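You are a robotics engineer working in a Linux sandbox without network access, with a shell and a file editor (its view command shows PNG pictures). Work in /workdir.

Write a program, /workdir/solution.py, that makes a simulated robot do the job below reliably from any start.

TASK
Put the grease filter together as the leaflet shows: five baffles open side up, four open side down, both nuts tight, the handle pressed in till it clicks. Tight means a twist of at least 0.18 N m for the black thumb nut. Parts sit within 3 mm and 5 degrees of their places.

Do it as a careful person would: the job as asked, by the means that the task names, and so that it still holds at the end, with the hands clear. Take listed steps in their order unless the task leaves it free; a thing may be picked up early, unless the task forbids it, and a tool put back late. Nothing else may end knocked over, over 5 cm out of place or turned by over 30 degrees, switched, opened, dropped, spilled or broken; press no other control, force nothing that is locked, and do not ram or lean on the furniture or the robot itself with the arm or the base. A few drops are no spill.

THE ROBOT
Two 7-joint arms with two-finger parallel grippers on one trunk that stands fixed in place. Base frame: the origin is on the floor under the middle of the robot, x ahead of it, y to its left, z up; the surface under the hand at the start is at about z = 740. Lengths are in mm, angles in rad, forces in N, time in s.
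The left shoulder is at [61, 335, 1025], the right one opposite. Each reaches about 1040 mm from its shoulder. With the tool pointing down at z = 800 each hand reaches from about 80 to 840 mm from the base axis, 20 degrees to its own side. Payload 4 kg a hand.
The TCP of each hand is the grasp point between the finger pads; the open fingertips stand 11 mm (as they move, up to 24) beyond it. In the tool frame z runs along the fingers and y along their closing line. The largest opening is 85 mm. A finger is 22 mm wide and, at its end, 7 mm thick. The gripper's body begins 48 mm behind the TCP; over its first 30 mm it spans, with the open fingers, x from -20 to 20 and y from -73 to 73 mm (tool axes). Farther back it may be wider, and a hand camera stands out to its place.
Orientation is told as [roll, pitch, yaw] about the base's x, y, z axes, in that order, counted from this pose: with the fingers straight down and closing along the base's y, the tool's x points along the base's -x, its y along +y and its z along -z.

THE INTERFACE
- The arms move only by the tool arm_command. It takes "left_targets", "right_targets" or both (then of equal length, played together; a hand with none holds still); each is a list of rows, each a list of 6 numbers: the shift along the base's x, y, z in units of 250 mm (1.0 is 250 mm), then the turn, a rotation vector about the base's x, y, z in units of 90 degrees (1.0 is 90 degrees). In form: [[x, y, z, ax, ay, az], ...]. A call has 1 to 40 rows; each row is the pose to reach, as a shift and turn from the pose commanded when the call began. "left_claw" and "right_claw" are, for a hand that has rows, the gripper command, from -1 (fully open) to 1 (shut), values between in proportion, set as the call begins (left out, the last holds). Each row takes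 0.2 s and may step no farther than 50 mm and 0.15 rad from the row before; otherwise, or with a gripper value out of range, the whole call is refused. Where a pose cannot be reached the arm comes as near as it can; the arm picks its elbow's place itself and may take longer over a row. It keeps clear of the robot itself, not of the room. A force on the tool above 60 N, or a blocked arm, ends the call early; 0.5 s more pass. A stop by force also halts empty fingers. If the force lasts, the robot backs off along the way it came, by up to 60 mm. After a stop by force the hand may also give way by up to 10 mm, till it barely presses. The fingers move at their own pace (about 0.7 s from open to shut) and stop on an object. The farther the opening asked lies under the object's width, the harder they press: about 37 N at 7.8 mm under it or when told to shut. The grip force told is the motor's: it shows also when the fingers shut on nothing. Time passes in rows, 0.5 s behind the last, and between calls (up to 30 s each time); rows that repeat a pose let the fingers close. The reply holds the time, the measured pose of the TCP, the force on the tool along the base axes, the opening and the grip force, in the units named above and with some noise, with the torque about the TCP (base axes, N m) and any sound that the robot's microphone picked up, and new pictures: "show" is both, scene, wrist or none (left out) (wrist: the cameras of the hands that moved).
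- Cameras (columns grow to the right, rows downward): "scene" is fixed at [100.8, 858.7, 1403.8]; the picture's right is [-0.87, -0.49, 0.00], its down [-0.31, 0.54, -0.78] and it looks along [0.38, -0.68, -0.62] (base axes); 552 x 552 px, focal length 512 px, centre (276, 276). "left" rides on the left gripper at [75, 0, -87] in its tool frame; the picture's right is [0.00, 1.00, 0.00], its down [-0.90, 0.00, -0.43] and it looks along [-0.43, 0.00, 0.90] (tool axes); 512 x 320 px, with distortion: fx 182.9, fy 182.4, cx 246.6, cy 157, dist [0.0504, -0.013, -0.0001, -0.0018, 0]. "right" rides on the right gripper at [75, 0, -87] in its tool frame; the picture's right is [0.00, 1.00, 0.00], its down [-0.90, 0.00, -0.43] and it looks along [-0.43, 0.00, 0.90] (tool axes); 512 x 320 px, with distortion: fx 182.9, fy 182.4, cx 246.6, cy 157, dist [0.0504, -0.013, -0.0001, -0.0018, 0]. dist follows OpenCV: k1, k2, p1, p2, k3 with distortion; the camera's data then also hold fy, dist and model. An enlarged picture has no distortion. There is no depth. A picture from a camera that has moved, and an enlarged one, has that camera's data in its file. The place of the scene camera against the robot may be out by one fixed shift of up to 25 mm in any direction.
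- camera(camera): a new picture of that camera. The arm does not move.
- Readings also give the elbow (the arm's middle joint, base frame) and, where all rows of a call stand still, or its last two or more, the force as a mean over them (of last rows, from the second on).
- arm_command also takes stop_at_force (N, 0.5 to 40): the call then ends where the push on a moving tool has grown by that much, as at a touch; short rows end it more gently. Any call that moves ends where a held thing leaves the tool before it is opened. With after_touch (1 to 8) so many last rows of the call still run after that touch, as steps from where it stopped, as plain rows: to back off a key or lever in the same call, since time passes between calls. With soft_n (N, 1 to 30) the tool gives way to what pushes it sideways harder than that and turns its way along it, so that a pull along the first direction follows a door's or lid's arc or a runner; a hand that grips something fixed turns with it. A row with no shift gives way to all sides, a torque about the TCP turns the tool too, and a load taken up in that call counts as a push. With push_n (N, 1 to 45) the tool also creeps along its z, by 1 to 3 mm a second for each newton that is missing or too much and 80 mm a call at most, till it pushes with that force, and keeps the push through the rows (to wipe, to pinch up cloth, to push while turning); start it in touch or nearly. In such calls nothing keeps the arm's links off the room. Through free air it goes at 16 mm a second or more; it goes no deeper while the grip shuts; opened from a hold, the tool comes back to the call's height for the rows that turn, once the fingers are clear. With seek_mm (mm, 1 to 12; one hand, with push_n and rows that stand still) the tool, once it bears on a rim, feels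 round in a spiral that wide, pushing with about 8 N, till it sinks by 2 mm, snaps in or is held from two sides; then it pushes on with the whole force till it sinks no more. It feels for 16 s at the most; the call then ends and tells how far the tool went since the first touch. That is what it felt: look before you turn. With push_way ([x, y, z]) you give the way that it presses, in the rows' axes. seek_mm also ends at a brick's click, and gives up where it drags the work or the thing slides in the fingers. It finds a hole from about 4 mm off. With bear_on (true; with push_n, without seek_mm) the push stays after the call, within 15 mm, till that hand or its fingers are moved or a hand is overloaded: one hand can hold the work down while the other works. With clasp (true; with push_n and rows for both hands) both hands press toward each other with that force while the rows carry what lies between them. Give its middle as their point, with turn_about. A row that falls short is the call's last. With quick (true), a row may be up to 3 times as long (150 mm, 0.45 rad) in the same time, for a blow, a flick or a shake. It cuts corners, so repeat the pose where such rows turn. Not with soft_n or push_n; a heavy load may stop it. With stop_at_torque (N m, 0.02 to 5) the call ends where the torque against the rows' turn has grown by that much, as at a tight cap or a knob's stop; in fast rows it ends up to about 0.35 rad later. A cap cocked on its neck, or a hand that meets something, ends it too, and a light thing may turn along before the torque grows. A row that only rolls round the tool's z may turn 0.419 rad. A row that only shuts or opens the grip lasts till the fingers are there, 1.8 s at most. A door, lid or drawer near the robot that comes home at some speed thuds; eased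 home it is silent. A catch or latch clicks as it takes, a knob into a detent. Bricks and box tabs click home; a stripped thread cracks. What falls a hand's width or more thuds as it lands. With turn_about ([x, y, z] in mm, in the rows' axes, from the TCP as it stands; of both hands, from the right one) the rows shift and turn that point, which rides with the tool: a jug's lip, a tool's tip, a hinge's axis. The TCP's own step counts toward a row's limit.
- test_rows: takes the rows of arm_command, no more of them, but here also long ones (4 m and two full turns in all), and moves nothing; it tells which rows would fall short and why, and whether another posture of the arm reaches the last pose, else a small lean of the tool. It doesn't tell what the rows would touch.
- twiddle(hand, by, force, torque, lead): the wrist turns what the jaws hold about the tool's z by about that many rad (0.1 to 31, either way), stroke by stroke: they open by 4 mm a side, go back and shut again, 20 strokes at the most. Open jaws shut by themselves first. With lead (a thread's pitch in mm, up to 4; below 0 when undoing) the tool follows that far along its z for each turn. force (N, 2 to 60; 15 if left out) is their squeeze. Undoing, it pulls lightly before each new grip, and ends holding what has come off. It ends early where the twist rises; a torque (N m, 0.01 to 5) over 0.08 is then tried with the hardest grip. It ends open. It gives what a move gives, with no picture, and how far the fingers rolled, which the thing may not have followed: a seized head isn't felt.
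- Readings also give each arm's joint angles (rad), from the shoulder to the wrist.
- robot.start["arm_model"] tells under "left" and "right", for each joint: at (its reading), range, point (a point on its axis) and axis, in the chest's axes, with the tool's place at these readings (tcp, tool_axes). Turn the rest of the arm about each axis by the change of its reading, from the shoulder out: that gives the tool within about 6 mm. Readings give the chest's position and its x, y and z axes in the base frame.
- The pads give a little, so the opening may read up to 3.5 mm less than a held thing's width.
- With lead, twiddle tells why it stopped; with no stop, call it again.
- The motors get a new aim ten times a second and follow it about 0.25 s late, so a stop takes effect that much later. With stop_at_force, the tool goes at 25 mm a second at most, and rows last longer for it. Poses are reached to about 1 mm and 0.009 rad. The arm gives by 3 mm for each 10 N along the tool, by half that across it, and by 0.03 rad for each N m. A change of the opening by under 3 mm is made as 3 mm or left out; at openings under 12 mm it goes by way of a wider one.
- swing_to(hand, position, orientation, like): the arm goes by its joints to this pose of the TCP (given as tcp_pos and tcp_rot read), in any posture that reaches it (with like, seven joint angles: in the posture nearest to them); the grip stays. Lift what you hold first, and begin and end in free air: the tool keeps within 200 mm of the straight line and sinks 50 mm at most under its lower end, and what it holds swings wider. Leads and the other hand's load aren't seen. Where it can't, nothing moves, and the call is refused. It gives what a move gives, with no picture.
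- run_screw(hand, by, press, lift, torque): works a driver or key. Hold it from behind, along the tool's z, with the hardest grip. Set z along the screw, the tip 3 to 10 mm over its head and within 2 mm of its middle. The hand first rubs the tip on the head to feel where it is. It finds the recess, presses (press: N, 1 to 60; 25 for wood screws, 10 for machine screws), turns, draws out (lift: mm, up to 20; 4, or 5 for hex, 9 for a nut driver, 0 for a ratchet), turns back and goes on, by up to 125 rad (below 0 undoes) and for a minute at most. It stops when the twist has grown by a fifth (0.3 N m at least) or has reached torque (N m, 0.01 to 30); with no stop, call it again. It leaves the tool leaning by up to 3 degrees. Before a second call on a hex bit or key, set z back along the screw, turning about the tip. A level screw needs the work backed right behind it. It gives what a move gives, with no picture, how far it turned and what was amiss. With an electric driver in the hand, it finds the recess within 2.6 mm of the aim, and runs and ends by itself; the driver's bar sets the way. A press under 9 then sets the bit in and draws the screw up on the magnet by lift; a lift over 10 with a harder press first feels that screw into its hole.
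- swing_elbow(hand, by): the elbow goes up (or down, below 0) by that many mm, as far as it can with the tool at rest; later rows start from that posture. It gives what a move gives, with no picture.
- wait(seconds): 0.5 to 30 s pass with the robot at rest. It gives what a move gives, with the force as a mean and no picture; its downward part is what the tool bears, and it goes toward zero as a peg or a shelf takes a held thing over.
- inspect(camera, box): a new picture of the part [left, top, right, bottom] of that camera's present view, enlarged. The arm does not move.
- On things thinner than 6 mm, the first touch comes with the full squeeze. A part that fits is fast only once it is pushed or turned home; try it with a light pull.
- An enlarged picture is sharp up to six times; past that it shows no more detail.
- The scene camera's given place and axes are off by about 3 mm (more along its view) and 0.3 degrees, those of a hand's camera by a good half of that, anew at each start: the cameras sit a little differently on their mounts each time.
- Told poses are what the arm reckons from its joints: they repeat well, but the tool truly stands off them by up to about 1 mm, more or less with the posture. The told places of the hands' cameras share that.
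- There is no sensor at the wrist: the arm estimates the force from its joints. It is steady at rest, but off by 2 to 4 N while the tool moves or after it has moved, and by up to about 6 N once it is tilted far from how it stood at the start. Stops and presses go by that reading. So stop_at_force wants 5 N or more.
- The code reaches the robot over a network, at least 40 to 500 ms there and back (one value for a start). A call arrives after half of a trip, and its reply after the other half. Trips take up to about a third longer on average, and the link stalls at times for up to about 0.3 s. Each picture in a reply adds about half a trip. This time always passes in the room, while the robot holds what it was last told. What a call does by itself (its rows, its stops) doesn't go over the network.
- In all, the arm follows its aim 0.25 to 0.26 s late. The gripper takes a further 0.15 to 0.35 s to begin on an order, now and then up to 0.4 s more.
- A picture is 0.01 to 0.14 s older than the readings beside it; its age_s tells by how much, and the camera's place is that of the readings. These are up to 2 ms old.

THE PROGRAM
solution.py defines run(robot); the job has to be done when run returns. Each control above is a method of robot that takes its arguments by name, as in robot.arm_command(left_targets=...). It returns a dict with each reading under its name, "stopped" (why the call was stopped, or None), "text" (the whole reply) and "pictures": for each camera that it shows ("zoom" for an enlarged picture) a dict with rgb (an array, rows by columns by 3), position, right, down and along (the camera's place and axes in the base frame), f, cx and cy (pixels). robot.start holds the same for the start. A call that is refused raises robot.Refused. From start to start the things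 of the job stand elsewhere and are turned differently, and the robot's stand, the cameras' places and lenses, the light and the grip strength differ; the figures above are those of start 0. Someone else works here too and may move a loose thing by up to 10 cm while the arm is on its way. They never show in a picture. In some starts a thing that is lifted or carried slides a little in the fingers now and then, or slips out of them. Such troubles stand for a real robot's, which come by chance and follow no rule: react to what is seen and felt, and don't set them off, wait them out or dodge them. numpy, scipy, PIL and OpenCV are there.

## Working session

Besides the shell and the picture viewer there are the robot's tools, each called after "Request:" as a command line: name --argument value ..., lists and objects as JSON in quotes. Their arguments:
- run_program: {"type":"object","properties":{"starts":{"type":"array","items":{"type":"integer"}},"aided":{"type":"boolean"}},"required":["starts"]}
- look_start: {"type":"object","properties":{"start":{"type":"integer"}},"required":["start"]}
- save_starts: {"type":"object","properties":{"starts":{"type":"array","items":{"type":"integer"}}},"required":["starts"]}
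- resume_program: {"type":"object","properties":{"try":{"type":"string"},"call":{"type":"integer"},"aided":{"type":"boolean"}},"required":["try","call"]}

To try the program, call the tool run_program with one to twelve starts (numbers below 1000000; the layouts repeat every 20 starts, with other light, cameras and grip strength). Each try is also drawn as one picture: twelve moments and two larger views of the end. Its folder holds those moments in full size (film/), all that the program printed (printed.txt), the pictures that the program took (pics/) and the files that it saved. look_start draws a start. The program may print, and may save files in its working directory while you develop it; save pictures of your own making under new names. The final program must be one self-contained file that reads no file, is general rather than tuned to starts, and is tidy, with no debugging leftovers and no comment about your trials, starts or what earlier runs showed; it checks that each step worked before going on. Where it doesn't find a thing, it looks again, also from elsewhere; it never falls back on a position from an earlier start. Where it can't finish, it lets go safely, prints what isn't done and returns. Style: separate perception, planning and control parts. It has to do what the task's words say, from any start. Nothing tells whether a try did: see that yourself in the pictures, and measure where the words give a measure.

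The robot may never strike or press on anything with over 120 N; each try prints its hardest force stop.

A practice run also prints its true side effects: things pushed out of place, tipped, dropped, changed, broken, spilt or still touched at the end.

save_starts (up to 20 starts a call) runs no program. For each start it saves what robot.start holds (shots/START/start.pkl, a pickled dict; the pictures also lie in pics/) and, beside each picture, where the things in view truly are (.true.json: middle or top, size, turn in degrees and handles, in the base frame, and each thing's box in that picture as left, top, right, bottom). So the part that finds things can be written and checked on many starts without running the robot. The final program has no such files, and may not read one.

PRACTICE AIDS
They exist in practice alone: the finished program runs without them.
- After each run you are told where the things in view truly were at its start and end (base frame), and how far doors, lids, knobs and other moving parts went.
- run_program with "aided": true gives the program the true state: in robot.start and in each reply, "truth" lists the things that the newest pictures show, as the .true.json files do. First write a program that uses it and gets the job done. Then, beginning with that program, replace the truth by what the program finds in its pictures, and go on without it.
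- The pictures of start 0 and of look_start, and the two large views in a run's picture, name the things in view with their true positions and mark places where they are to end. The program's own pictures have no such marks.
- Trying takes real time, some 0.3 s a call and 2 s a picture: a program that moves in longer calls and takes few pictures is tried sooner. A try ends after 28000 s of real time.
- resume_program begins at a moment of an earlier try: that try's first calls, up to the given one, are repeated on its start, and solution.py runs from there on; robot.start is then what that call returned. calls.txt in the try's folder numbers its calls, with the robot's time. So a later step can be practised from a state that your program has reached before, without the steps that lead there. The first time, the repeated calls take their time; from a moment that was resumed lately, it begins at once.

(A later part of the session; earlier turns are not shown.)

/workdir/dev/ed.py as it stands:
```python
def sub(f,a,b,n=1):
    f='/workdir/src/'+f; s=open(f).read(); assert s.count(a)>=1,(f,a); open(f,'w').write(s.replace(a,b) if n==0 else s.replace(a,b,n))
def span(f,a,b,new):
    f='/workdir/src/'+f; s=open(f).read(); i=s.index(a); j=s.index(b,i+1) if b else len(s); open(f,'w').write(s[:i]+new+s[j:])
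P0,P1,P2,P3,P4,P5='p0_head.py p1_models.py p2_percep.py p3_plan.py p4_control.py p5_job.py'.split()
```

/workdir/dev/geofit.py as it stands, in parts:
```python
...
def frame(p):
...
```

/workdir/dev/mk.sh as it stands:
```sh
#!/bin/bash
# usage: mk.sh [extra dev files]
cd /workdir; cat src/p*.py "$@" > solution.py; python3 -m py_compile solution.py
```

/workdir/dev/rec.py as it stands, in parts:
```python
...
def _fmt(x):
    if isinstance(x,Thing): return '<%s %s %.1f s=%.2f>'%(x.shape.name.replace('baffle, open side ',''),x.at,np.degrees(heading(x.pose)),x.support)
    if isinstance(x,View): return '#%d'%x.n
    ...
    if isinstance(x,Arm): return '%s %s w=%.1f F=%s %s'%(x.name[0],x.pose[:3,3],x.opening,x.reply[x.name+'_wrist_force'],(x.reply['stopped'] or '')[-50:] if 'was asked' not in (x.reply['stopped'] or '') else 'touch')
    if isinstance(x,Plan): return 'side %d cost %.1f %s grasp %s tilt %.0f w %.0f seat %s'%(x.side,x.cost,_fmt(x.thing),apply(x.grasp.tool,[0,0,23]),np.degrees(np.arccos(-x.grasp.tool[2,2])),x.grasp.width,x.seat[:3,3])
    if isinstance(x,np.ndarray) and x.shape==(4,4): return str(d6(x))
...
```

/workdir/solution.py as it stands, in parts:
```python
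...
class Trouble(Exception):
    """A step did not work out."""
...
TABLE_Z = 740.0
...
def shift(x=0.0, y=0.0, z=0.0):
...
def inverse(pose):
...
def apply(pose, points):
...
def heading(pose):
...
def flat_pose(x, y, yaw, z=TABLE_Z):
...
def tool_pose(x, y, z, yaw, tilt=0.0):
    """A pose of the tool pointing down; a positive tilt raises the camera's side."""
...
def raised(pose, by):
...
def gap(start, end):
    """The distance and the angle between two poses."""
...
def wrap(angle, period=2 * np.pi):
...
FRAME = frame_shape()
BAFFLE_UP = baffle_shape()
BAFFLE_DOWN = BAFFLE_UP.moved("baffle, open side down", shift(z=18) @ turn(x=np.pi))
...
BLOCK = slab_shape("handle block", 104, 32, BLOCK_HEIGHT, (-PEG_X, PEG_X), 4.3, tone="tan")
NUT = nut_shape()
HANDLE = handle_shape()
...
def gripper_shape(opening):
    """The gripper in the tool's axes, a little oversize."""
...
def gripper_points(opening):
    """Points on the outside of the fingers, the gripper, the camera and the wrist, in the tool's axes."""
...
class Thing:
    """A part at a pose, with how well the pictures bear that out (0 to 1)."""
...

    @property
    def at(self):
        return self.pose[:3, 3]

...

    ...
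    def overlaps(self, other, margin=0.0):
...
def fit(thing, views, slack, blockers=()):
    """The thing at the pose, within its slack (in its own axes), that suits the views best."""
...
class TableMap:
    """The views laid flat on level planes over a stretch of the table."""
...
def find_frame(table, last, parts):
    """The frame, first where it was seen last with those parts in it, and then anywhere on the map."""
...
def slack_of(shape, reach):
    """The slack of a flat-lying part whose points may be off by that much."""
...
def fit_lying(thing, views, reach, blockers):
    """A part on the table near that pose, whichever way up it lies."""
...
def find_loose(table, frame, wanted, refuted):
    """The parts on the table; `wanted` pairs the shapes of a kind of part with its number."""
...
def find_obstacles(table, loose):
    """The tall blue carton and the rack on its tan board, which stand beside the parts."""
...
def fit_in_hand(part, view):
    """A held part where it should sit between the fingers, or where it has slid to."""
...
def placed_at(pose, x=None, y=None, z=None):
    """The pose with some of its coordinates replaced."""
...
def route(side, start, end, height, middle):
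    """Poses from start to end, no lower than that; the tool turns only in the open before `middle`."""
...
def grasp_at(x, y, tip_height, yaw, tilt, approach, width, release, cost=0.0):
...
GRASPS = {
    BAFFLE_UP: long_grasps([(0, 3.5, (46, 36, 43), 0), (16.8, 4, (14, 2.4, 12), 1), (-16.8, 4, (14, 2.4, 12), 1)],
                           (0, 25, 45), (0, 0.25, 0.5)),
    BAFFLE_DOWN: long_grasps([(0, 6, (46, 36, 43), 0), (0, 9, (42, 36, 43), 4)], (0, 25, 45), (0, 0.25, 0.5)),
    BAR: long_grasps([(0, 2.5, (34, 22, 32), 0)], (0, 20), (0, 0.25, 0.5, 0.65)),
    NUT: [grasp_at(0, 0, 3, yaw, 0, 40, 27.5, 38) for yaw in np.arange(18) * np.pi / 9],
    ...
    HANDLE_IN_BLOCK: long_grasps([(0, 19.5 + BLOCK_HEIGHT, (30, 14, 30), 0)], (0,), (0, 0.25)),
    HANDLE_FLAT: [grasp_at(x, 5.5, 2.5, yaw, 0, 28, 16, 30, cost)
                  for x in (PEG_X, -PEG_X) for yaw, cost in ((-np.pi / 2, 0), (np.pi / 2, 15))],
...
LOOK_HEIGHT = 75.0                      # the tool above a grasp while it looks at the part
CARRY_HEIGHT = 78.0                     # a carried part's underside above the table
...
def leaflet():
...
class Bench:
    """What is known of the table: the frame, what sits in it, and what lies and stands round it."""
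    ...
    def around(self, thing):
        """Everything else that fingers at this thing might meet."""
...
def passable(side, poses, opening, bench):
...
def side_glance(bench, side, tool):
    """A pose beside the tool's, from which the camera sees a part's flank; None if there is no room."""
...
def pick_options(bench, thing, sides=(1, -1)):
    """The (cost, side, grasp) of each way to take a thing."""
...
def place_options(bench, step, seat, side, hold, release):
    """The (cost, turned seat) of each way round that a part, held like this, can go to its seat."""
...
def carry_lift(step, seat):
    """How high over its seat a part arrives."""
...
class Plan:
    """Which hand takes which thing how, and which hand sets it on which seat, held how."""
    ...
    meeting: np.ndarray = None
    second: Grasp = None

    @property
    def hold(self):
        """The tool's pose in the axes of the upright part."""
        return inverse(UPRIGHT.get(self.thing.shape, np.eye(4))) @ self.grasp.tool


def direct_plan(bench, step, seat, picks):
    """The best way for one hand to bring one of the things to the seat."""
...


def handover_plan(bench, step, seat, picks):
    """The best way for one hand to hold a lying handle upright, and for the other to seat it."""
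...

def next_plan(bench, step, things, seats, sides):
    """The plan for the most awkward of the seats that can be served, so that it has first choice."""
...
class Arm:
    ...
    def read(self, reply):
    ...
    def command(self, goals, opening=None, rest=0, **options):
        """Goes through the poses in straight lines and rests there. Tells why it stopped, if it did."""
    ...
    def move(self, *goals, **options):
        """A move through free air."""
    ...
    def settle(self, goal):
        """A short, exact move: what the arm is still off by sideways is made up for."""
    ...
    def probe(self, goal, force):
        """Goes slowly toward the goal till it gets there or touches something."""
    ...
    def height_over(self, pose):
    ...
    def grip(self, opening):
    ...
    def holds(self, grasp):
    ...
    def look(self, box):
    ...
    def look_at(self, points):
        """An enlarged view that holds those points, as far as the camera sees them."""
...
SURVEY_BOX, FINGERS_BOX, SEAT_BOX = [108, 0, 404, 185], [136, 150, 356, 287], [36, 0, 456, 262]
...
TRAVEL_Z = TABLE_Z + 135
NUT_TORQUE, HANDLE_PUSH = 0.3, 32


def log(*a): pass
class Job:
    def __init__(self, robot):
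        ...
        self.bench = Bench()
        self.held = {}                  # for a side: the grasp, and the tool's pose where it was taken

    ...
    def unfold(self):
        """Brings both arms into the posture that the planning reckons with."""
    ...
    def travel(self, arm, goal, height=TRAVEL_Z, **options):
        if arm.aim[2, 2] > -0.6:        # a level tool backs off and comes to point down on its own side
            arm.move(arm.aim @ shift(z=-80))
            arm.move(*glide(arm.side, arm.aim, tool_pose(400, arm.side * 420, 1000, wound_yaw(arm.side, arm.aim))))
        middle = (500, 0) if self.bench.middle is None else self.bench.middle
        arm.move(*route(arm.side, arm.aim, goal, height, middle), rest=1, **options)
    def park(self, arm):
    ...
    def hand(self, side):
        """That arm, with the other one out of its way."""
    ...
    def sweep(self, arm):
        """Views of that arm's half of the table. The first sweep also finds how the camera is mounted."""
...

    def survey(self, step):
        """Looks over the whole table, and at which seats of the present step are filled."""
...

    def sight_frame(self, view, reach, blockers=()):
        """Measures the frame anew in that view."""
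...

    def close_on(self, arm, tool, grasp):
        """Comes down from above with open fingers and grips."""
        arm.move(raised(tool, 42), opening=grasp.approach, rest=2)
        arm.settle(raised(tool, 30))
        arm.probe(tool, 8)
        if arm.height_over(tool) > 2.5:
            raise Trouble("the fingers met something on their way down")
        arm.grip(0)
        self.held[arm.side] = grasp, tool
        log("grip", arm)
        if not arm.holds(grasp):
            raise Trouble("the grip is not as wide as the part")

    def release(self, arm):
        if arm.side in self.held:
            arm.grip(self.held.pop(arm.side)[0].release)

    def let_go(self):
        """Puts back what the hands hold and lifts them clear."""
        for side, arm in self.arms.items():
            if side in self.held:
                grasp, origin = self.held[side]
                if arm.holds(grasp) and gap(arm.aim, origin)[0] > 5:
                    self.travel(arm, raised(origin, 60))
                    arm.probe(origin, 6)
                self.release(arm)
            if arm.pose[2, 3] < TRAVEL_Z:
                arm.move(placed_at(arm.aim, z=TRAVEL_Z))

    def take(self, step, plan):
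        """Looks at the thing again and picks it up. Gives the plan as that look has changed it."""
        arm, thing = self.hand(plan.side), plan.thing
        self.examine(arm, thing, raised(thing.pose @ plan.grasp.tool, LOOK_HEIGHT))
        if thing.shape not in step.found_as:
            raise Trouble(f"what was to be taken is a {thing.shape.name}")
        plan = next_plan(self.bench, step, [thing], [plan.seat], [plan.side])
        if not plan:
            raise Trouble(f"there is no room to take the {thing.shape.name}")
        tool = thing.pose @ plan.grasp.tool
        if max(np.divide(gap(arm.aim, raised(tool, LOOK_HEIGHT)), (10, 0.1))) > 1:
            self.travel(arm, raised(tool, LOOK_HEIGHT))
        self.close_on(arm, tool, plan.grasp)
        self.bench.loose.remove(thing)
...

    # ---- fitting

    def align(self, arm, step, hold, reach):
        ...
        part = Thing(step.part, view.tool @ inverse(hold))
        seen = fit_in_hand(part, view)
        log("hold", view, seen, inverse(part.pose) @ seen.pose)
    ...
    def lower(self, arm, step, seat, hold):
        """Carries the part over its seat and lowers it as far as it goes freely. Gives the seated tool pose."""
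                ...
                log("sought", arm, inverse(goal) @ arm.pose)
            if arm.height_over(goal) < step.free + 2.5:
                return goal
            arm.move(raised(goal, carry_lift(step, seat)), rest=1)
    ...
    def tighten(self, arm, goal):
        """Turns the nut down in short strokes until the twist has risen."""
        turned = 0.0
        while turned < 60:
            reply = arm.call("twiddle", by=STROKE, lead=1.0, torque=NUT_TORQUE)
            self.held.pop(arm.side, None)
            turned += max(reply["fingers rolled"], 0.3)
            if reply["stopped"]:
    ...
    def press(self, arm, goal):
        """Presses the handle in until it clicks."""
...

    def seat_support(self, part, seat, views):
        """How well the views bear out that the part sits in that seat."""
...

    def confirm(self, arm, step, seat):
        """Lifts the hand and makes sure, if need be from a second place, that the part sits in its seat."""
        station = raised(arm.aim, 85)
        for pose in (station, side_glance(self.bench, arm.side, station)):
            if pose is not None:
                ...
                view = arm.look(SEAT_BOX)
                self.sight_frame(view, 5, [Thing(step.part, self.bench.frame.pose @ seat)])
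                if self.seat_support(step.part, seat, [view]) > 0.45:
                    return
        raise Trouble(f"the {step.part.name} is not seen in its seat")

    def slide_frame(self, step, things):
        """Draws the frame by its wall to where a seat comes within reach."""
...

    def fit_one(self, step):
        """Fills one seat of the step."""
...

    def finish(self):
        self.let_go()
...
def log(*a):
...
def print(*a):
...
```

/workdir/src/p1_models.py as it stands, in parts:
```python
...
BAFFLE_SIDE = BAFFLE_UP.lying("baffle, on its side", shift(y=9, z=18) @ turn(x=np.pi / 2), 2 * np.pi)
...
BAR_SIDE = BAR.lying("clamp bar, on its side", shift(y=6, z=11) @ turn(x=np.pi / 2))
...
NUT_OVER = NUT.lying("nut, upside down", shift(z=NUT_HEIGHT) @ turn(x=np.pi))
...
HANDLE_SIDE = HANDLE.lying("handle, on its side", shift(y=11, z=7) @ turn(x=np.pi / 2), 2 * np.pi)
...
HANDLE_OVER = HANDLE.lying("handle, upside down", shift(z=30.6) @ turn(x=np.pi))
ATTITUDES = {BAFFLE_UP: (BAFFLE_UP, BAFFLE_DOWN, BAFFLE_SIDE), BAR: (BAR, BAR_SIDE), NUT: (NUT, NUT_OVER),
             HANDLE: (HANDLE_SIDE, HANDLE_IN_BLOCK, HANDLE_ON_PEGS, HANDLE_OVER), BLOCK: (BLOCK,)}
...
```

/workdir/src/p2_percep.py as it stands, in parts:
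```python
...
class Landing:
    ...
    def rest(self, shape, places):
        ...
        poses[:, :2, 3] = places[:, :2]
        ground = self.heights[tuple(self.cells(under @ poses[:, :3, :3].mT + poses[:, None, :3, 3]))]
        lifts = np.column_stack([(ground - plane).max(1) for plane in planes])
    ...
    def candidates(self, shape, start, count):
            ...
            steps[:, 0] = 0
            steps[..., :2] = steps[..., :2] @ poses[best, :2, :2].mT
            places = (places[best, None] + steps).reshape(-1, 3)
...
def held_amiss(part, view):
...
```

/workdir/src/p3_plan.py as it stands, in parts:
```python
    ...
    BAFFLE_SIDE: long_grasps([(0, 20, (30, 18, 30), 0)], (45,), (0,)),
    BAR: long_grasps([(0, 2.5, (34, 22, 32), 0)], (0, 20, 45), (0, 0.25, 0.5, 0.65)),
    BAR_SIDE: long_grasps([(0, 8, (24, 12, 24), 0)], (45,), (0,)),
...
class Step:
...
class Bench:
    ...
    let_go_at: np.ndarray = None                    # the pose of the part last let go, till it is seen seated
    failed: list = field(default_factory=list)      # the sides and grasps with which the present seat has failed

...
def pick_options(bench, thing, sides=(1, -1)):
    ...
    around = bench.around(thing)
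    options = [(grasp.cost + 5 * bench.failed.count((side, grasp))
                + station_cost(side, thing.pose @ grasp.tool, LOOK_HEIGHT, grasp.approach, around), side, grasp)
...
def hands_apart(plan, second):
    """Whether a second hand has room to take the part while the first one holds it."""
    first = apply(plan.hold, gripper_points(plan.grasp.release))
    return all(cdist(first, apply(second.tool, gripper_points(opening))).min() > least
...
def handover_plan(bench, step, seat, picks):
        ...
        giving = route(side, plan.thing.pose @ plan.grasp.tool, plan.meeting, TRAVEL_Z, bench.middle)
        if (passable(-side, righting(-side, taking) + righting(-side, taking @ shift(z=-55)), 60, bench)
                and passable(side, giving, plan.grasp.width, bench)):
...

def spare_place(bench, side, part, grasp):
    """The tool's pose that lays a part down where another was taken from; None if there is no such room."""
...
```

```bash
cd /workdir && python3 - <<'E'
exec(open('/workdir/dev/ed.py').read())
sub(P2,'poses[:, :3, :3].mT','poses[:, :3, :3].swapaxes(1, 2)',0)
sub(P2,'poses[best, :2, :2].mT','poses[best, :2, :2].swapaxes(1, 2)',0)
sub(P3,'(0, 20, 45), (0, 0.25, 0.5, 0.65)','(0, 20), (0, 0.25, 0.5, 0.65)')
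span(P5,'        if arm.aim[2, 2] > -0.6:','        middle = (500, 0)','')
span(P5,'    def survey(self, step):','    def sight_frame','''    def wanted(self, kind):
        return sum(len(step.seats) for step in self.steps if step.part.kind is kind)

    def survey(self, step):
        """Looks over the whole table, and for a part that is missing also where it was let go."""
        bench, kind = self.bench, step.part.kind
        table = TableMap([view for side in (-1, 1) for view in self.sweep(self.hand(side))], (120, -720), (940, 860))
        bench.frame = find_frame(table, bench.frame, bench.parts)
        if bench.middle is None:
            bench.middle = bench.frame.at[:2].copy()
        wanted = {each: self.wanted(each) for each in ATTITUDES} | {BLOCK: 1}
        bench.loose = find_loose(table, bench.frame, wanted, bench.refuted)
        bench.obstacles = find_obstacles(table, bench.loose)
        stray = None
        if bench.let_go_at is not None and sum(thing.shape.kind is kind for thing in bench.loose) < wanted[kind]:
            seated = [Thing(step.part, raised(bench.frame.pose @ seat, height))
                      for seat in step.seats for height in {0, step.free}]
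            stray = find_stray(table.views, kind, bench.let_go_at, seated, [bench.frame, *bench.parts, *bench.loose],
                               bench.refuted)
        if stray:
            bench.loose = [thing for thing in bench.loose if gap(thing.pose, stray.pose)[0] > 20] + [stray]
        log("survey", table, bench.frame, *bench.loose, *bench.obstacles)

    def examine(self, arm, thing, station):
        """Goes to a station over a loose thing, and measures it and its neighbours from close by."""
        bench, views = self.bench, []
        for pose in (side_glance(bench, arm.side, station), station):
            if pose is not None:
                self.travel(arm, pose, opening=60)
                views.append(arm.look_at(thing.corners))
        seen = fit_lying(thing, views, 7 if thing.on_table else 4, bench.around(thing))
        log("examine", *views, seen, inverse(thing.pose) @ seen.pose)
        if seen.support < 0.45:
            bench.refuted.append(thing)
            raise Trouble(f"no {thing.shape.name} is where one was seen")
        thing.shape, thing.pose = seen.shape, seen.pose
        for neighbour in bench.loose:
            if neighbour is not thing and neighbour.overlaps(thing, 35):
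                seen = fit(neighbour, views, slack_of(neighbour.shape, 4), bench.around(neighbour))
                if seen.support > 0.5:
                    neighbour.pose = seen.pose

''')
span(P5,'    def close_on(','    # ---- fitting','''    def close_on(self, arm, tool, grasp):
        """Comes along the fingers, with them open, and grips."""
        arm.move(tool @ shift(z=-42), opening=grasp.approach, rest=2)
        arm.settle(tool @ shift(z=-30))
        arm.probe(tool, 8)
        if (inverse(tool) @ arm.pose)[2, 3] < -2.5:
            raise Trouble("the fingers met something on their way")
        arm.grip(0)
        self.held[arm.side] = grasp, tool
        log("grip", arm)
        if not arm.holds(grasp):
            raise Trouble("the grip is not as wide as the part")

    def release(self, arm):
        if arm.side in self.held:
            grasp, _ = self.held.pop(arm.side)
            self.bench.let_go_at = arm.pose @ inverse(grasp.tool)
            arm.grip(grasp.release)

    def let_go(self):
        """Puts back what the hands hold and lifts them clear."""
        for side, arm in self.arms.items():
            if side in self.held:
                grasp, origin = self.held[side]
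                if arm.holds(grasp) and gap(arm.aim, origin)[0] > 5:
                    self.travel(arm, raised(origin, 60))
                    arm.probe(origin, 6)
                self.release(arm)
            if arm.pose[2, 3] < TRAVEL_Z:
                arm.move(placed_at(arm.aim, z=TRAVEL_Z))

    def take(self, step, plan):
        """Picks the thing up, and makes sure that it sits in the fingers."""
        arm, thing = self.arms[plan.side], plan.thing
        tool = thing.pose @ plan.grasp.tool
        if max(np.divide(gap(arm.aim, raised(tool, LOOK_HEIGHT)), (10, 0.1))) > 1:
            self.travel(arm, raised(tool, LOOK_HEIGHT))
        self.close_on(arm, tool, plan.grasp)
        self.bench.loose.remove(thing)
        self.bench.vacated += [thing.pose] * thing.on_table
        arm.move(raised(arm.aim, CARRY_HEIGHT), rest=1)
        view = arm.look(SEAT_BOX)
        log("lifted", view, fit_in_hand(Thing(thing.shape, view.tool @ inverse(plan.grasp.tool)), view))
        if held_amiss(Thing(thing.shape, view.tool @ inverse(plan.grasp.tool)), view):
            raise Trouble(f"the {thing.shape.name} does not sit in the fingers as it should")

    def hand_over(self, step, plan):
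        """Turns the part and passes it to the other hand."""
        giver, taker = self.arms[plan.side], self.arms[-plan.side]
        self.travel(giver, plan.meeting)
        part = Thing(step.part, giver.pose @ inverse(plan.hold))
        station = part.pose @ plan.second.tool @ shift(z=-55)
        self.travel(taker, station, opening=60)
        try:
            view = taker.look_at(part.corners)
            seen = fit(part, [view], slack_of(step.part, 4, False), [Thing(gripper_shape(giver.opening), giver.pose)])
            log("handover", view, seen, inverse(part.pose) @ seen.pose)
            place = seen.at if seen.support > 0.5 else part.at
            self.close_on(taker, placed_at(part.pose, *place) @ plan.second.tool, plan.second)
        except Trouble:
            self.release(taker)
            taker.move(station)
            self.park(taker)
            raise
        spare = spare_place(self.bench, taker.side, step.part, plan.second)
        self.held[taker.side] = plan.second, self.held[giver.side][1] if spare is None else spare
        self.release(giver)
        self.park(giver)

''')
sub(P5,'seen = fit_in_hand(part, view)','seen = fit_in_hand(part, view, [thing for thing in self.bench.parts if thing.shape is NUT])')
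sub(P5,'''            if arm.height_over(goal) < step.free + 2.5:
                return goal''','''            if arm.height_over(goal) < step.free + 4:
                return goal''')
sub(P5,'''            self.held.pop(arm.side, None)
            turned''','''            turned''')
sub(P5,'''        turned = 0.0
''','''        del self.held[arm.side]
        self.bench.let_go_at, turned = placed_at(goal, z=TABLE_Z), 0.0
''')
span(P5,'    def seat_support','    def confirm','')
span(P5,'''                self.sight_frame(view, 5, [Thing(step''','''        raise Trouble(f"the {step.part.name} is not seen''','''                self.sight_frame(view, 5, [Thing(step.part, bench.frame.pose @ seat)])
                part = Thing(step.part, bench.frame.pose @ seat)
                seen = fit(part, [view], slack_of(step.part, 1.8), [bench.frame, *bench.parts])
                log("confirm", view, seen, inverse(part.pose) @ seen.pose)
                if seen.support > 0.45:
                    return
''')
sub(P5,'''        station = raised(arm.aim, 85)
        for pose in (station, side_glance(self.bench, arm.side, station)):''','''        bench, station = self.bench, raised(goal, 85)
        for pose in (station, side_glance(bench, arm.side, station)):''')
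sub(P5,'def confirm(self, arm, step, seat):','def confirm(self, arm, step, seat, goal):')
span(P5,'    def fit_one(','    def finish(','''    def fasten(self, arm, step, goal):
        if step.part is NUT:
            self.tighten(arm, goal)
        elif step.part is HANDLE:
            self.press(arm, goal)
        self.release(arm)

    def bring(self, step, plan):
        """Brings a thing to its seat and fastens it. Gives the arm that did so and its seated pose."""
        self.take(step, plan)
        arm, hold = self.arms[plan.side], plan.hold
        if plan.second:
            self.hand_over(step, plan)
            arm, hold = self.arms[-plan.side], plan.second.tool
        goal = self.lower(arm, step, plan.turned, hold)
        self.fasten(arm, step, goal)
        return arm, goal

    def resume(self, step, plan):
        """Goes on with a thing that lies in its seat already. Gives the arm and its seated pose."""
        arm, seat = self.arms[plan.side], self.bench.frame.pose @ plan.turned
        self.bench.loose.remove(plan.thing)
        if step.free:
            height = np.clip((plan.thing.pose @ step.laid(plan.thing))[2, 3] - seat[2, 3], 0, step.free)
            self.close_on(arm, raised(seat @ plan.hold, height), plan.grasp)
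            self.fasten(arm, step, seat @ plan.hold)
        return arm, seat @ plan.hold

    def fit_one(self, step):
        """Fills one seat of the step, or else makes ready for that."""
        bench = self.bench
        things = next_things(bench, step, self.wanted(step.part.kind))
        if not things:
            raise Trouble(f"no part for the {step.name} is to be seen")
        plan = next_plan(bench, step, things, step.seats, (1, -1))
        if not plan:
            return self.slide_frame(step, things)
        log("plan", plan)
        thing, shape = plan.thing, plan.thing.shape
        self.examine(self.hand(plan.side), thing, raised(plan.tool, LOOK_HEIGHT))
        closer = next_plan(bench, step, [thing], [plan.seat], [plan.side])
        bench.tried.append((plan.side, (closer or plan).grasp))
        if not closer or (thing.shape is not shape and thing.on_table):
            return None
        arm, goal = (self.resume if closer.in_seat else self.bring)(step, closer)
        self.confirm(arm, step, closer.turned, goal)
        step.seats = [seat for seat in step.seats if seat is not closer.seat]
        bench.seated.append((step.part, closer.seat))
        bench.let_go_at, bench.tried, bench.refuted = None, [], []

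    def fill_seat(self, step):
        """Fills a seat of the step, looking the table over anew after each setback."""
        count = len(step.seats)
        for _ in range(TRIES):
            try:
                if not self.surveyed:
                    self.survey(step)
                    self.surveyed = True
                self.fit_one(step)
            except Trouble as trouble:
                print(f"Setback with the {step.name}: {trouble}")
                self.surveyed = False
                self.let_go()
            if len(step.seats) < count:
                return
        raise Trouble(f"the {step.name} could not be fitted")

    def assemble(self):
        self.unfold()
        for step in self.steps:
            while step.seats:
                self.fill_seat(step)

''')
sub(P5,'''        self.held = {} ''','''        self.surveyed = False
        self.held = {} ''')
sub(P5,'NUT_TORQUE, HANDLE_PUSH = 0.3, 32','NUT_TORQUE, HANDLE_PUSH = 0.3, 32\nTRIES = 7                               # for one seat')
sub(P3,"failed: list = field(default_factory=list)      # the sides and grasps with which the present seat has failed","tried: list = field(default_factory=list)       # the sides and grasps tried for the present seat")
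sub(P3,'bench.failed.count','bench.tried.count')
sub(P3,'''    second: Grasp = None
''','''    second: Grasp = None
    in_seat: bool = False

    @property
    def tool(self):
        return self.thing.pose @ self.grasp.tool
''')
span(P3,'def next_plan','def spare_place','''def seat_plan(bench, step, thing, sides):
    """The best way to grip a thing that lies in an open seat already; None if it does not."""
    plans = []
    for seat in step.seats:
        offset = inverse(bench.frame.pose @ seat) @ thing.pose @ step.laid(thing)
        aslant = abs(wrap(heading(offset), np.pi)) if step.part.period else 0
        if (np.hypot(*offset[:2, 3]) < 3.5 and abs(offset[2, 3] - step.free / 2) < step.free / 2 + 4.5
                and offset[2, 2] > (0.98 if step.free else 0.996) and aslant < 0.06):
            plans += [Plan(cost + grasp.cost, thing, side, grasp, grasp.tool, seat, turned, in_seat=True)
                      for side in sides for grasp in GRASPS[step.part]
                      for cost, turned in place_options(bench, step, seat, side, grasp.tool, grasp.release)]
    return min(plans, key=lambda plan: plan.cost, default=None)


def next_plan(bench, step, things, seats, sides):
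    """The plan for the most awkward of the seats that can be served, so that it has first choice."""
    begun = seat_plan(bench, step, things[0], sides)
    if begun:
        return begun
    options = [(thing, option) for thing in things for option in pick_options(bench, thing, sides)]
    planner = direct_plan if step.fits_as_it_lies(things[0]) else handover_plan
    plans = [planner(bench, step, seat, [Plan(cost, thing, side, grasp, inverse(step.laid(thing)) @ grasp.tool, seat)
                                         for thing, (cost, side, grasp) in options]) for seat in seats]
    return max(filter(None, plans), key=lambda plan: plan.cost, default=None)


def next_things(bench, step, wanted):
    """The things to choose from: first any that lies on others, last those that have to be turned over."""
    things = [thing for thing in bench.loose if thing.shape.kind is step.part.kind]
    aloft = [thing for thing in things if not thing.on_table]
    ready = [thing for thing in things if step.fits_as_it_lies(thing)]
    return aloft or ready or (things if len(things) == wanted else [])


''')
span(P3,'''    @property
    def tool(self):''','def direct_plan','''
''')
sub(P3,'''    in_seat: bool = False


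def''','''    in_seat: bool = False

    def station(self, bench):
        """Where the first tool looks at the thing from."""
        tool = bench.frame.pose @ self.turned @ self.hold if self.in_seat else self.thing.pose @ self.grasp.tool
        return raised(tool, LOOK_HEIGHT)


def''')
sub(P5,'raised(plan.tool, LOOK_HEIGHT))','plan.station(bench))')
sub(P5,'''        if max(np.divide(gap(arm.aim, raised(tool, LOOK_HEIGHT)), (10, 0.1))) > 1:
            self.travel(arm, raised(tool, LOOK_HEIGHT))
''','')
sub(P5,'''        tool = thing.pose @ plan.grasp.tool
        self.close_on(arm, tool, plan.grasp)''','''        self.close_on(arm, thing.pose @ plan.grasp.tool, plan.grasp)''')
sub(P5,'''        arm, goal = (self.resume''','''        if max(np.divide(gap(self.arms[plan.side].aim, closer.station(bench)), (10, 0.1))) > 1:
            self.travel(self.arms[plan.side], closer.station(bench))
        arm, goal = (self.resume''')
E
dev/mk.sh; cat > /tmp/t3.py <<'E'
import sys,time; sys.path.insert(0,'/workdir')
from solution import *
np.set_printoptions(precision=1,suppress=True)
rng=np.random.default_rng(1); S=leaflet()
for step,shape in ((S[5],HANDLE_SIDE),(S[5],HANDLE_OVER),(S[4],NUT_OVER),(S[3],BAR_SIDE),(S[2],BAFFLE_UP),(S[2],BAFFLE_SIDE),(S[1],BAFFLE_DOWN),(S[1],BAFFLE_SIDE)):
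  fail=0; t0=time.time(); costs=[]
  for k in range(25):
    b=Bench(frame=Thing(FRAME,flat_pose(rng.uniform(430,620),rng.uniform(-130,130),rng.uniform(0,6.28))))
    b.middle=b.frame.at[:2].copy()
    while True:
        h=Thing(shape,flat_pose(rng.uniform(330,680),rng.uniform(-450,450),rng.uniform(0,6.28)))
        if not h.overlaps(b.frame,30): break
    b.loose=[h]
    plan=next_plan(b,step,[h],step.seats,(1,-1))
    if plan is None: fail+=1; print('  none',h.at,round(np.degrees(heading(h.pose))),b.frame.at, len(pick_options(b,h))); continue
    costs.append(plan.cost); tk=plan.meeting@inverse(plan.hold)@plan.second.tool
    if k<2: print('  ',plan.side,'giver x,z',plan.meeting[:3,0],plan.meeting[:3,2],'taker',tk[:3,0],tk[:3,2],tk[:3,3],plan.grasp.width,plan.second.width)
  print(step.name,'|',shape.name,'fail',fail,np.percentile(costs,[0,50,100]) if costs else None,'%.1fs'%((time.time()-t0)/25))
E
python3 /tmp/t3.py 2>&1 | cut -c1-170 | awk '/none/{n++; if(n>2) next} !/none/{n=0} {print}'
```

```text
   -1 giver x,z [-0. -0. -1.] [ 0.  1. -0.] taker [-1.   0.   0.2] [-0.2  0.  -1. ] [472.1  -0.1 985.5] 16 14
   1 giver x,z [-0.  0. -1.] [ 0. -1. -0.] taker [1.  0.  0.2] [ 0.2  0.  -1. ] [387.9   0.1 985.5] 16 14
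handle | handle, on its side fail 0 [ 5.   5.  31.2] 0.0s
   -1 giver x,z [-0. -0. -1.] [ 0.  1. -0.] taker [-0. -0. -1.] [-0. -1.  0.] [430.   31.9 981. ] 14 14
   1 giver x,z [-0.  0. -1.] [ 0. -1. -0.] taker [-0.  0. -1.] [-0.  1.  0.] [430.  -31.9 981. ] 14 14
handle | handle, upside down fail 0 [5.4 5.4 5.4] 0.0s
   -1 giver x,z [-0. -0. -1.] [ 0.  1. -0.] taker [-1.  0.  0.] [-0. -1.  0.] [430.   18.5 945. ] 27.5 27.5
   1 giver x,z [-0.  0. -1.] [ 0. -1. -0.] taker [1. 0. 0.] [-0.  1.  0.] [430.  -18.5 945. ] 27.5 27.5
thumb nuts | nut, upside down fail 0 [0.  0.  1.9] 0.2s
   -1 giver x,z [ 1. -0. -0.] [ 0.  1. -0.] taker [ 1. -0. -0.] [-0.  0. -1.] [385.    1.5 965.7] 12 22
   -1 giver x,z [ 1. -0. -0.] [ 0.  1. -0.] taker [ 1. -0. -0.] [-0.  0. -1.] [385.    1.5 965.7] 12 22
clamp bar | clamp bar, on its side fail 0 [ 9.9  9.9 12.2] 0.1s
   -1 giver x,z [-0. -0. -1.] [ 0.  1. -0.] taker [-0. -0. -1.] [-0. -1.  0.] [430.   18.1 900. ] 36 36
   1 giver x,z [-0.  0. -1.] [ 0. -1. -0.] taker [-0.  0. -1.] [-0.  1.  0.] [430.  -18.1 900. ] 36 36
baffles, open side down | baffle, open side up fail 0 [ 6.8  6.8 20.7] 3.6s
   1 giver x,z [ 1.  0. -0.] [ 0. -1. -0.] taker [-1. -0.  0.] [-0.  0. -1.] [360.   -6.4 965.3] 18 36
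   -1 giver x,z [-1.  0. -0.] [ 0.  1. -0.] taker [ 1. -0.  0.] [ 0. -0. -1.] [500.    6.4 965.3] 18 36
baffles, open side down | baffle, on its side fail 0 [13.6 13.6 18.9] 0.5s
   -1 giver x,z [-0. -0. -1.] [ 0.  1. -0.] taker [-0. -0. -1.] [-0. -1.  0.] [446.8  19.8 900. ] 36 2.4
   -1 giver x,z [-0. -0. -1.] [ 0.  1. -0.] taker [ 0. -0. -1.] [-0. -1.  0.] [430.   18.1 900. ] 36 36
inner baffles, open side up | baffle, open side down fail 0 [ 6.8  6.8 11.5] 3.2s
   -1 giver x,z [ 1. -0. -0.] [ 0.  1. -0.] taker [ 1. -0. -0.] [-0.  0. -1.] [385.    6.4 962.8] 18 36
   -1 giver x,z [ 1. -0. -0.] [ 0.  1. -0.] taker [ 1. -0. -0.] [-0.  0. -1.] [372.    6.4 962.8] 18 36
inner baffles, open side up | baffle, on its side fail 0 [ 9.9  9.9 15. ] 0.6s
```

```bash
cd /workdir && python3 - <<'E'
exec(open('/workdir/dev/ed.py').read())
span(P3,'''    first = apply(plan.hold, gripper_points(plan.grasp.release))''','def handover_plan','''    return all(cdist(apply(plan.hold, gripper_points(first)), apply(second.tool, gripper_points(other))).min() > least
               for first, other, least in ((plan.grasp.width, second.approach, 7), (plan.grasp.release, second.width, 3)))


''')
sub(P3,'grasp_at(x, 5.5, 2.5, yaw, 0, 28, 16, 30, cost)','grasp_at(x, 5.5, 2.5, yaw, 0, 28, 16, 28, cost)')
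sub(P3,'''        if (passable(-side, righting''','''        if (apply(taking, gripper_points(60))[:, 2].min() > TABLE_Z + 80
                and passable(-side, righting''')
E
dev/mk.sh;python3 /tmp/t3.py 2>&1 | cut -c1-170 | grep -v giver
cat > dev/x_drop.py <<'E'


# ---- dev: injected drops
import random
_lower=Job.lower; _done=set(); _R=random.Random()
def _dlower(self,arm,step,seat,hold):
    key=(step.name,len(step.seats))
    if not _done: _R.seed(int(arm.robot.start['left_tcp_pos'][0]*1000+arm.robot.start['right_tcp_pos'][1]*77+self.bench.frame.at[0]//20))
    first=key not in _done; _done.add(key)
    if first and _R.random()<(0.3 if step.part.kind is BAFFLE_UP else 0.7):
        b=self.bench
        arrival=raised(b.frame.pose@seat@hold,carry_lift(step,seat))
        path=route(arm.side,arm.aim,arrival,arrival[2,3],b.middle)
        if _R.random()<0.2: path+=[raised(b.frame.pose@seat@hold,step.hover)]*3; k=len(path)-2
        else: k=max(1,len(path)-_R.randint(2,7))
        arm.move(*path[:k])
        arm.command(path[k:k+2]+path[k:k+2][-1:]*2,opening=self.held[arm.side][0].width+14)
        self.release(arm); at=arm.aim; self.let_go()
        ns=[]
        for dx,dy in ((-110,-80),(-110,80),(20,80),(20,-80)):
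            p=b.let_go_at[:3,3]; st=tool_pose(min(p[0]+dx,b.middle[0]+40),p[1]+dy,930,arm.side*np.pi/2)
            if passable(arm.side,[st],85,b): self.travel(arm,st,opening=85); v=arm.look(SURVEY_BOX); ns.append(v.n)
        self.park(arm)
        T=[]
        for c in ('scene',): T+=[t for t in arm.robot.camera(camera=c).get('truth',[]) if np.hypot(*(np.array(t['centre'][:2])-p[:2]))<130 and t['name']!='filter frame']
        pickle.dump(dict(ns=ns,next=_N[0]+1,part=step.part.name,at=b.let_go_at,seats=[b.frame.pose@s for s in step.seats],free=step.free,truth=T,
                         things=[(t.shape.name,t.pose) for t in (b.frame,*b.parts,*b.loose)]),open('drop%03d.pkl'%(_N[0]+1),'wb'))
        log('DROP',step.part.name,p,*['%s%s'%(t['name'][-6:],np.round(t['centre']).astype(int).tolist()) for t in T if not any(np.linalg.norm(np.array(t['centre'][:2])-o.at[:2])<4 for o in b.parts+b.loose)])
        raise Trouble('injected drop')
    return _lower(self,arm,step,seat,hold)
Job.lower=_dlower
_p2=print
def print(*a):
    if 'injected' in a[0]: return
    _p2(*a)
E
sed -i "s/x.seat\[:3,3\])/x.seat[:3,3])+(' handover' if x.second else '')+(' in seat' if x.in_seat else '')/; s/np.degrees(heading(x.pose)),x.support)/np.degrees(heading(x.pose)),x.support)+('' if x.pose[2,2]>0.999 else '(up %s)'%(100*x.pose[2,:2]).round())/" dev/rec.py; dev/mk.sh dev/rec.py dev/x_drop.py; python3 -m pyflakes solution.py 2>/dev/null | head
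```

```text
handle | handle, on its side fail 0 [ 5.   5.  31.2] 0.0s
handle | handle, upside down fail 0 [5.4 5.4 5.4] 0.0s
thumb nuts | nut, upside down fail 0 [0.  0.  1.9] 0.2s
clamp bar | clamp bar, on its side fail 0 [ 9.9  9.9 12.2] 0.1s
baffles, open side down | baffle, open side up fail 0 [ 9.9  9.9 20.7] 4.6s
baffles, open side down | baffle, on its side fail 0 [13.6 13.6 18.9] 0.7s
inner baffles, open side up | baffle, open side down fail 0 [ 6.8  6.8 11.5] 4.2s
inner baffles, open side up | baffle, on its side fail 0 [ 9.9  9.9 15. ] 0.7s
```

Request:
run_program --starts '[42,43,45,46,47,49]' --aided true

```text
start 42: the program crashed; ended at 100 s after 58 calls; force stops 0; side effects: baffle is still touched; picture: runs/020_start42/film.png
truly, at the start (base frame, mm): 
truly, at the end (base frame, mm): 
Traceback (most recent call last):
  File "solution.py", line 1707, in run
    _run(robot); _print('real %.0f s, cpu %.0f s, %d pictures'%(time.time()-_T0,time.process_time(),_N[0]))
    ~~~~^^^^^^^
  File "solution.py", line 1663, in run
    part()
    ~~~~^^
  File "solution.py", line 1651, in assemble
    self.fill_seat(step)
    ~~~~~~~~~~~~~~^^^^^^
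  File "solution.py", line 1638, in fill_seat
    self.fit_one(step)
    ~~~~~~~~~~~~^^^^^^
  File "solution.py", line 1624, in fit_one
    arm, goal = (self.resume if closer.in_seat else self.bring)(step, closer)
                ~~~~~~~~~~~~~~~~~~~~~~~~~~~~~~~~~~~~~~~~~~~~~~~^^^^^^^^^^^^^^
  File "solution.py", line 1587, in bring
    self.take(step, plan)
    ~~~~~~~~~^^^^^^^^^^^^
  File "solution.py", line 1455, in take
    self.bench.vacated += [thing.pose] * thing.on_table
                          ~~~~~~~~~~~~~^~~~~~~~~~~~~~~~
TypeError: can't multiply sequence by non-int of type 'numpy.bool'

start 43: the program crashed; ended at 120 s after 56 calls; force stops 0; side effects: baffle is still touched; picture: runs/020_start43/film.png
truly, at the start (base frame, mm): filter frame middle [518.0, 69.0, 768.0], turned 170.0 degrees; steel baffle middle [483.0, 252.0, 749.0], turned -100.0 degrees; steel baffle middle [613.0, 327.0, 749.0], turned -87.0 degrees; steel baffle middle [517.0, 393.0, 749.0], turned -89.0 degrees; steel baffle middle [562.0, 451.0, 749.0], turned -91.0 degrees; steel baffle middle [540.0, 603.0, 749.0], turned -77.0 degrees; steel baffle middle [529.0, -105.0, 749.0], turned -90.0 degrees; steel baffle middle [500.0, -193.0, 749.0], turned -90.0 degrees; steel baffle middle [565.0, -250.0, 749.0], turned -87.0 degrees; steel baffle middle [571.0, -356.0, 749.0], turned -82.0 degrees; clamp bar middle [336.0, 493.0, 746.0], turned 107.0 degrees; black thumb nut middle [314.0, -2.0, 747.0], turned 135.0 degrees; black thumb nut middle [296.0, -140.0, 747.0], turned 53.0 degrees; black filter handle middle [367.0, -135.0, 765.0], turned -97.0 degrees; handle block middle [367.0, -135.0, 747.0], turned -97.0 degrees
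truly, at the end (base frame, mm): filter frame middle [518.0, 69.0, 768.0], turned 170.0 degrees; steel baffle middle [483.0, 252.0, 749.0], turned -100.0 degrees; steel baffle middle [613.0, 326.0, 749.0], turned -87.0 degrees; steel baffle middle [517.0, 393.0, 749.0], turned -89.0 degrees; steel baffle middle [562.0, 451.0, 749.0], turned -91.0 degrees; steel baffle middle [540.0, 603.0, 749.0], turned -77.0 degrees; steel baffle middle [529.0, -105.0, 749.0], turned -90.0 degrees; steel baffle middle [500.0, -193.0, 749.0], turned -90.0 degrees; steel baffle middle [565.0, -250.0, 749.0], turned -87.0 degrees; steel baffle middle [571.0, -356.0, 749.0], turned -82.0 degrees; clamp bar middle [336.0, 493.0, 746.0], turned 107.0 degrees; black thumb nut middle [314.0, -2.0, 747.0], turned 135.0 degrees; black thumb nut middle [296.0, -140.0, 747.0], turned 53.0 degrees; black filter handle middle [367.0, -135.0, 765.0], turned -97.0 degrees; long black divider middle [422.0, -600.0, 768.0], turned -90.0 degrees; short white divider middle [474.0, -600.0, 768.0], turned 90.0 degrees
Traceback (most recent call last):
  File "solution.py", line 1707, in run
    _run(robot); _print('real %.0f s, cpu %.0f s, %d pictures'%(time.time()-_T0,time.process_time(),_N[0]))
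    ~~~~^^^^^^^
  File "solution.py", line 1663, in run
    part()
    ~~~~^^
  File "solution.py", line 1651, in assemble
    self.fill_seat(step)
    ~~~~~~~~~~~~~~^^^^^^
  File "solution.py", line 1638, in fill_seat
    self.fit_one(step)
    ~~~~~~~~~~~~^^^^^^
  File "solution.py", line 1624, in fit_one
    arm, goal = (self.resume if closer.in_seat else self.bring)(step, closer)
                ~~~~~~~~~~~~~~~~~~~~~~~~~~~~~~~~~~~~~~~~~~~~~~~^^^^^^^^^^^^^^
  File "solution.py", line 1587, in bring
    self.take(step, plan)
    ~~~~~~~~~^^^^^^^^^^^^
  File "solution.py", line 1455, in take
    self.bench.vacated += [thing.pose] * thing.on_table
                          ~~~~~~~~~~~~~^~~~~~~~~~~~~~~~
TypeError: can't multiply sequence by non-int of type 'numpy.bool'

start 45: the program crashed; ended at 105 s after 56 calls; force stops 0; side effects: baffle is still touched; picture: runs/020_start45/film.png
truly, at the start (base frame, mm): 
truly, at the end (base frame, mm): 
Traceback (most recent call last):
  File "solution.py", line 1707, in run
    _run(robot); _print('real %.0f s, cpu %.0f s, %d pictures'%(time.time()-_T0,time.process_time(),_N[0]))
    ~~~~^^^^^^^
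  File "solution.py", line 1663, in run
    part()
    ~~~~^^
  File "solution.py", line 1651, in assemble
    self.fill_seat(step)
    ~~~~~~~~~~~~~~^^^^^^
  File "solution.py", line 1638, in fill_seat
    self.fit_one(step)
    ~~~~~~~~~~~~^^^^^^
  File "solution.py", line 1624, in fit_one
    arm, goal = (self.resume if closer.in_seat else self.bring)(step, closer)
                ~~~~~~~~~~~~~~~~~~~~~~~~~~~~~~~~~~~~~~~~~~~~~~~^^^^^^^^^^^^^^
  File "solution.py", line 1587, in bring
    self.take(step, plan)
    ~~~~~~~~~^^^^^^^^^^^^
  File "solution.py", line 1455, in take
    self.bench.vacated += [thing.pose] * thing.on_table
                          ~~~~~~~~~~~~~^~~~~~~~~~~~~~~~
TypeError: can't multiply sequence by non-int of type 'numpy.bool'

start 46: the program crashed; ended at 122 s after 59 calls; force stops 0; side effects: baffle is still touched; picture: runs/020_start46/film.png
truly, at the start (base frame, mm): 
truly, at the end (base frame, mm): 
Traceback (most recent call last):
  File "solution.py", line 1707, in run
    _run(robot); _print('real %.0f s, cpu %.0f s, %d pictures'%(time.time()-_T0,time.process_time(),_N[0]))
    ~~~~^^^^^^^
  File "solution.py", line 1663, in run
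    part()
    ~~~~^^
  File "solution.py", line 1651, in assemble
    self.fill_seat(step)
    ~~~~~~~~~~~~~~^^^^^^
  File "solution.py", line 1638, in fill_seat
    self.fit_one(step)
    ~~~~~~~~~~~~^^^^^^
  File "solution.py", line 1624, in fit_one
    arm, goal = (self.resume if closer.in_seat else self.bring)(step, closer)
                ~~~~~~~~~~~~~~~~~~~~~~~~~~~~~~~~~~~~~~~~~~~~~~~^^^^^^^^^^^^^^
  File "solution.py", line 1587, in bring
    self.take(step, plan)
    ~~~~~~~~~^^^^^^^^^^^^
  File "solution.py", line 1455, in take
    self.bench.vacated += [thing.pose] * thing.on_table
                          ~~~~~~~~~~~~~^~~~~~~~~~~~~~~~
TypeError: can't multiply sequence by non-int of type 'numpy.bool'

start 47: the program crashed; ended at 111 s after 56 calls; force stops 0; side effects: baffle is still touched; picture: runs/020_start47/film.png
truly, at the start (base frame, mm): 
truly, at the end (base frame, mm): 
Traceback (most recent call last):
  File "solution.py", line 1707, in run
    _run(robot); _print('real %.0f s, cpu %.0f s, %d pictures'%(time.time()-_T0,time.process_time(),_N[0]))
    ~~~~^^^^^^^
  File "solution.py", line 1663, in run
    part()
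    ~~~~^^
  File "solution.py", line 1651, in assemble
    self.fill_seat(step)
    ~~~~~~~~~~~~~~^^^^^^
  File "solution.py", line 1638, in fill_seat
    self.fit_one(step)
    ~~~~~~~~~~~~^^^^^^
  File "solution.py", line 1624, in fit_one
    arm, goal = (self.resume if closer.in_seat else self.bring)(step, closer)
                ~~~~~~~~~~~~~~~~~~~~~~~~~~~~~~~~~~~~~~~~~~~~~~~^^^^^^^^^^^^^^
  File "solution.py", line 1587, in bring
    self.take(step, plan)
    ~~~~~~~~~^^^^^^^^^^^^
  File "solution.py", line 1455, in take
    self.bench.vacated += [thing.pose] * thing.on_table
                          ~~~~~~~~~~~~~^~~~~~~~~~~~~~~~
TypeError: can't multiply sequence by non-int of type 'numpy.bool'

start 49: the program crashed; ended at 105 s after 59 calls; force stops 0; side effects: baffle is still touched; picture: runs/020_start49/film.png
truly, at the start (base frame, mm): filter frame middle [486.0, 23.0, 768.0], turned -92.0 degrees; steel baffle middle [339.0, 209.0, 749.0], turned -98.0 degrees; steel baffle middle [449.0, 283.0, 749.0], turned -87.0 degrees; steel baffle middle [350.0, 519.0, 749.0], turned -178.0 degrees; steel baffle middle [508.0, 406.0, 749.0], turned 89.0 degrees; steel baffle middle [551.0, 508.0, 749.0], turned -103.0 degrees; steel baffle middle [534.0, -160.0, 749.0], turned -95.0 degrees; steel baffle middle [468.0, -246.0, 749.0], turned -92.0 degrees; steel baffle middle [461.0, -310.0, 749.0], turned -90.0 degrees; steel baffle middle [465.0, -369.0, 749.0], turned -90.0 degrees; clamp bar middle [236.0, 396.0, 746.0], turned -88.0 degrees; black thumb nut middle [479.0, 202.0, 747.0], turned 117.0 degrees; black thumb nut middle [288.0, 68.0, 747.0], turned -109.0 degrees; black filter handle middle [432.0, -443.0, 747.0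], turned 172.0 degrees; leaflet middle [714.0, 147.0, 873.0], turned -90.0 degrees; handle block middle [300.0, -300.0, 747.0], turned -90.0 degrees
truly, at the end (base frame, mm): filter frame middle [486.0, 23.0, 768.0], turned -92.0 degrees; steel baffle middle [339.0, 209.0, 749.0], turned -98.0 degrees; steel baffle middle [449.0, 283.0, 749.0], turned -87.0 degrees; steel baffle middle [350.0, 519.0, 749.0], turned -178.0 degrees; steel baffle middle [508.0, 406.0, 749.0], turned 89.0 degrees; steel baffle middle [551.0, 508.0, 749.0], turned -103.0 degrees; steel baffle middle [534.0, -160.0, 749.0], turned -95.0 degrees; steel baffle middle [468.0, -246.0, 749.0], turned -92.0 degrees; steel baffle middle [461.0, -310.0, 749.0], turned -90.0 degrees; steel baffle middle [465.0, -369.0, 749.0], turned -90.0 degrees; clamp bar middle [236.0, 396.0, 746.0], turned -88.0 degrees; black thumb nut middle [479.0, 202.0, 747.0], turned 117.0 degrees; black thumb nut middle [288.0, 68.0, 747.0], turned -109.0 degrees; black filter handle middle [432.0, -443.0, 747.0], turned 172.0 degrees; short white divider middle [424.0, -650.0, 768.0], turned 90.0 degrees; long black divider middle [372.0, -650.0, 768.0], turned -90.0 degrees
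Traceback (most recent call last):
  File "solution.py", line 1707, in run
    _run(robot); _print('real %.0f s, cpu %.0f s, %d pictures'%(time.time()-_T0,time.process_time(),_N[0]))
    ~~~~^^^^^^^
  File "solution.py", line 1663, in run
    part()
    ~~~~^^
  File "solution.py", line 1651, in assemble
    self.fill_seat(step)
    ~~~~~~~~~~~~~~^^^^^^
  File "solution.py", line 1638, in fill_seat
    self.fit_one(step)
    ~~~~~~~~~~~~^^^^^^
  File "solution.py", line 1624, in fit_one
    arm, goal = (self.resume if closer.in_seat else self.bring)(step, closer)
                ~~~~~~~~~~~~~~~~~~~~~~~~~~~~~~~~~~~~~~~~~~~~~~~^^^^^^^^^^^^^^
  File "solution.py", line 1587, in bring
    self.take(step, plan)
    ~~~~~~~~~^^^^^^^^^^^^
  File "solution.py", line 1455, in take
    self.bench.vacated += [thing.pose] * thing.on_table
                          ~~~~~~~~~~~~~^~~~~~~~~~~~~~~~
TypeError: can't multiply sequence by non-int of type 'numpy.bool'
```

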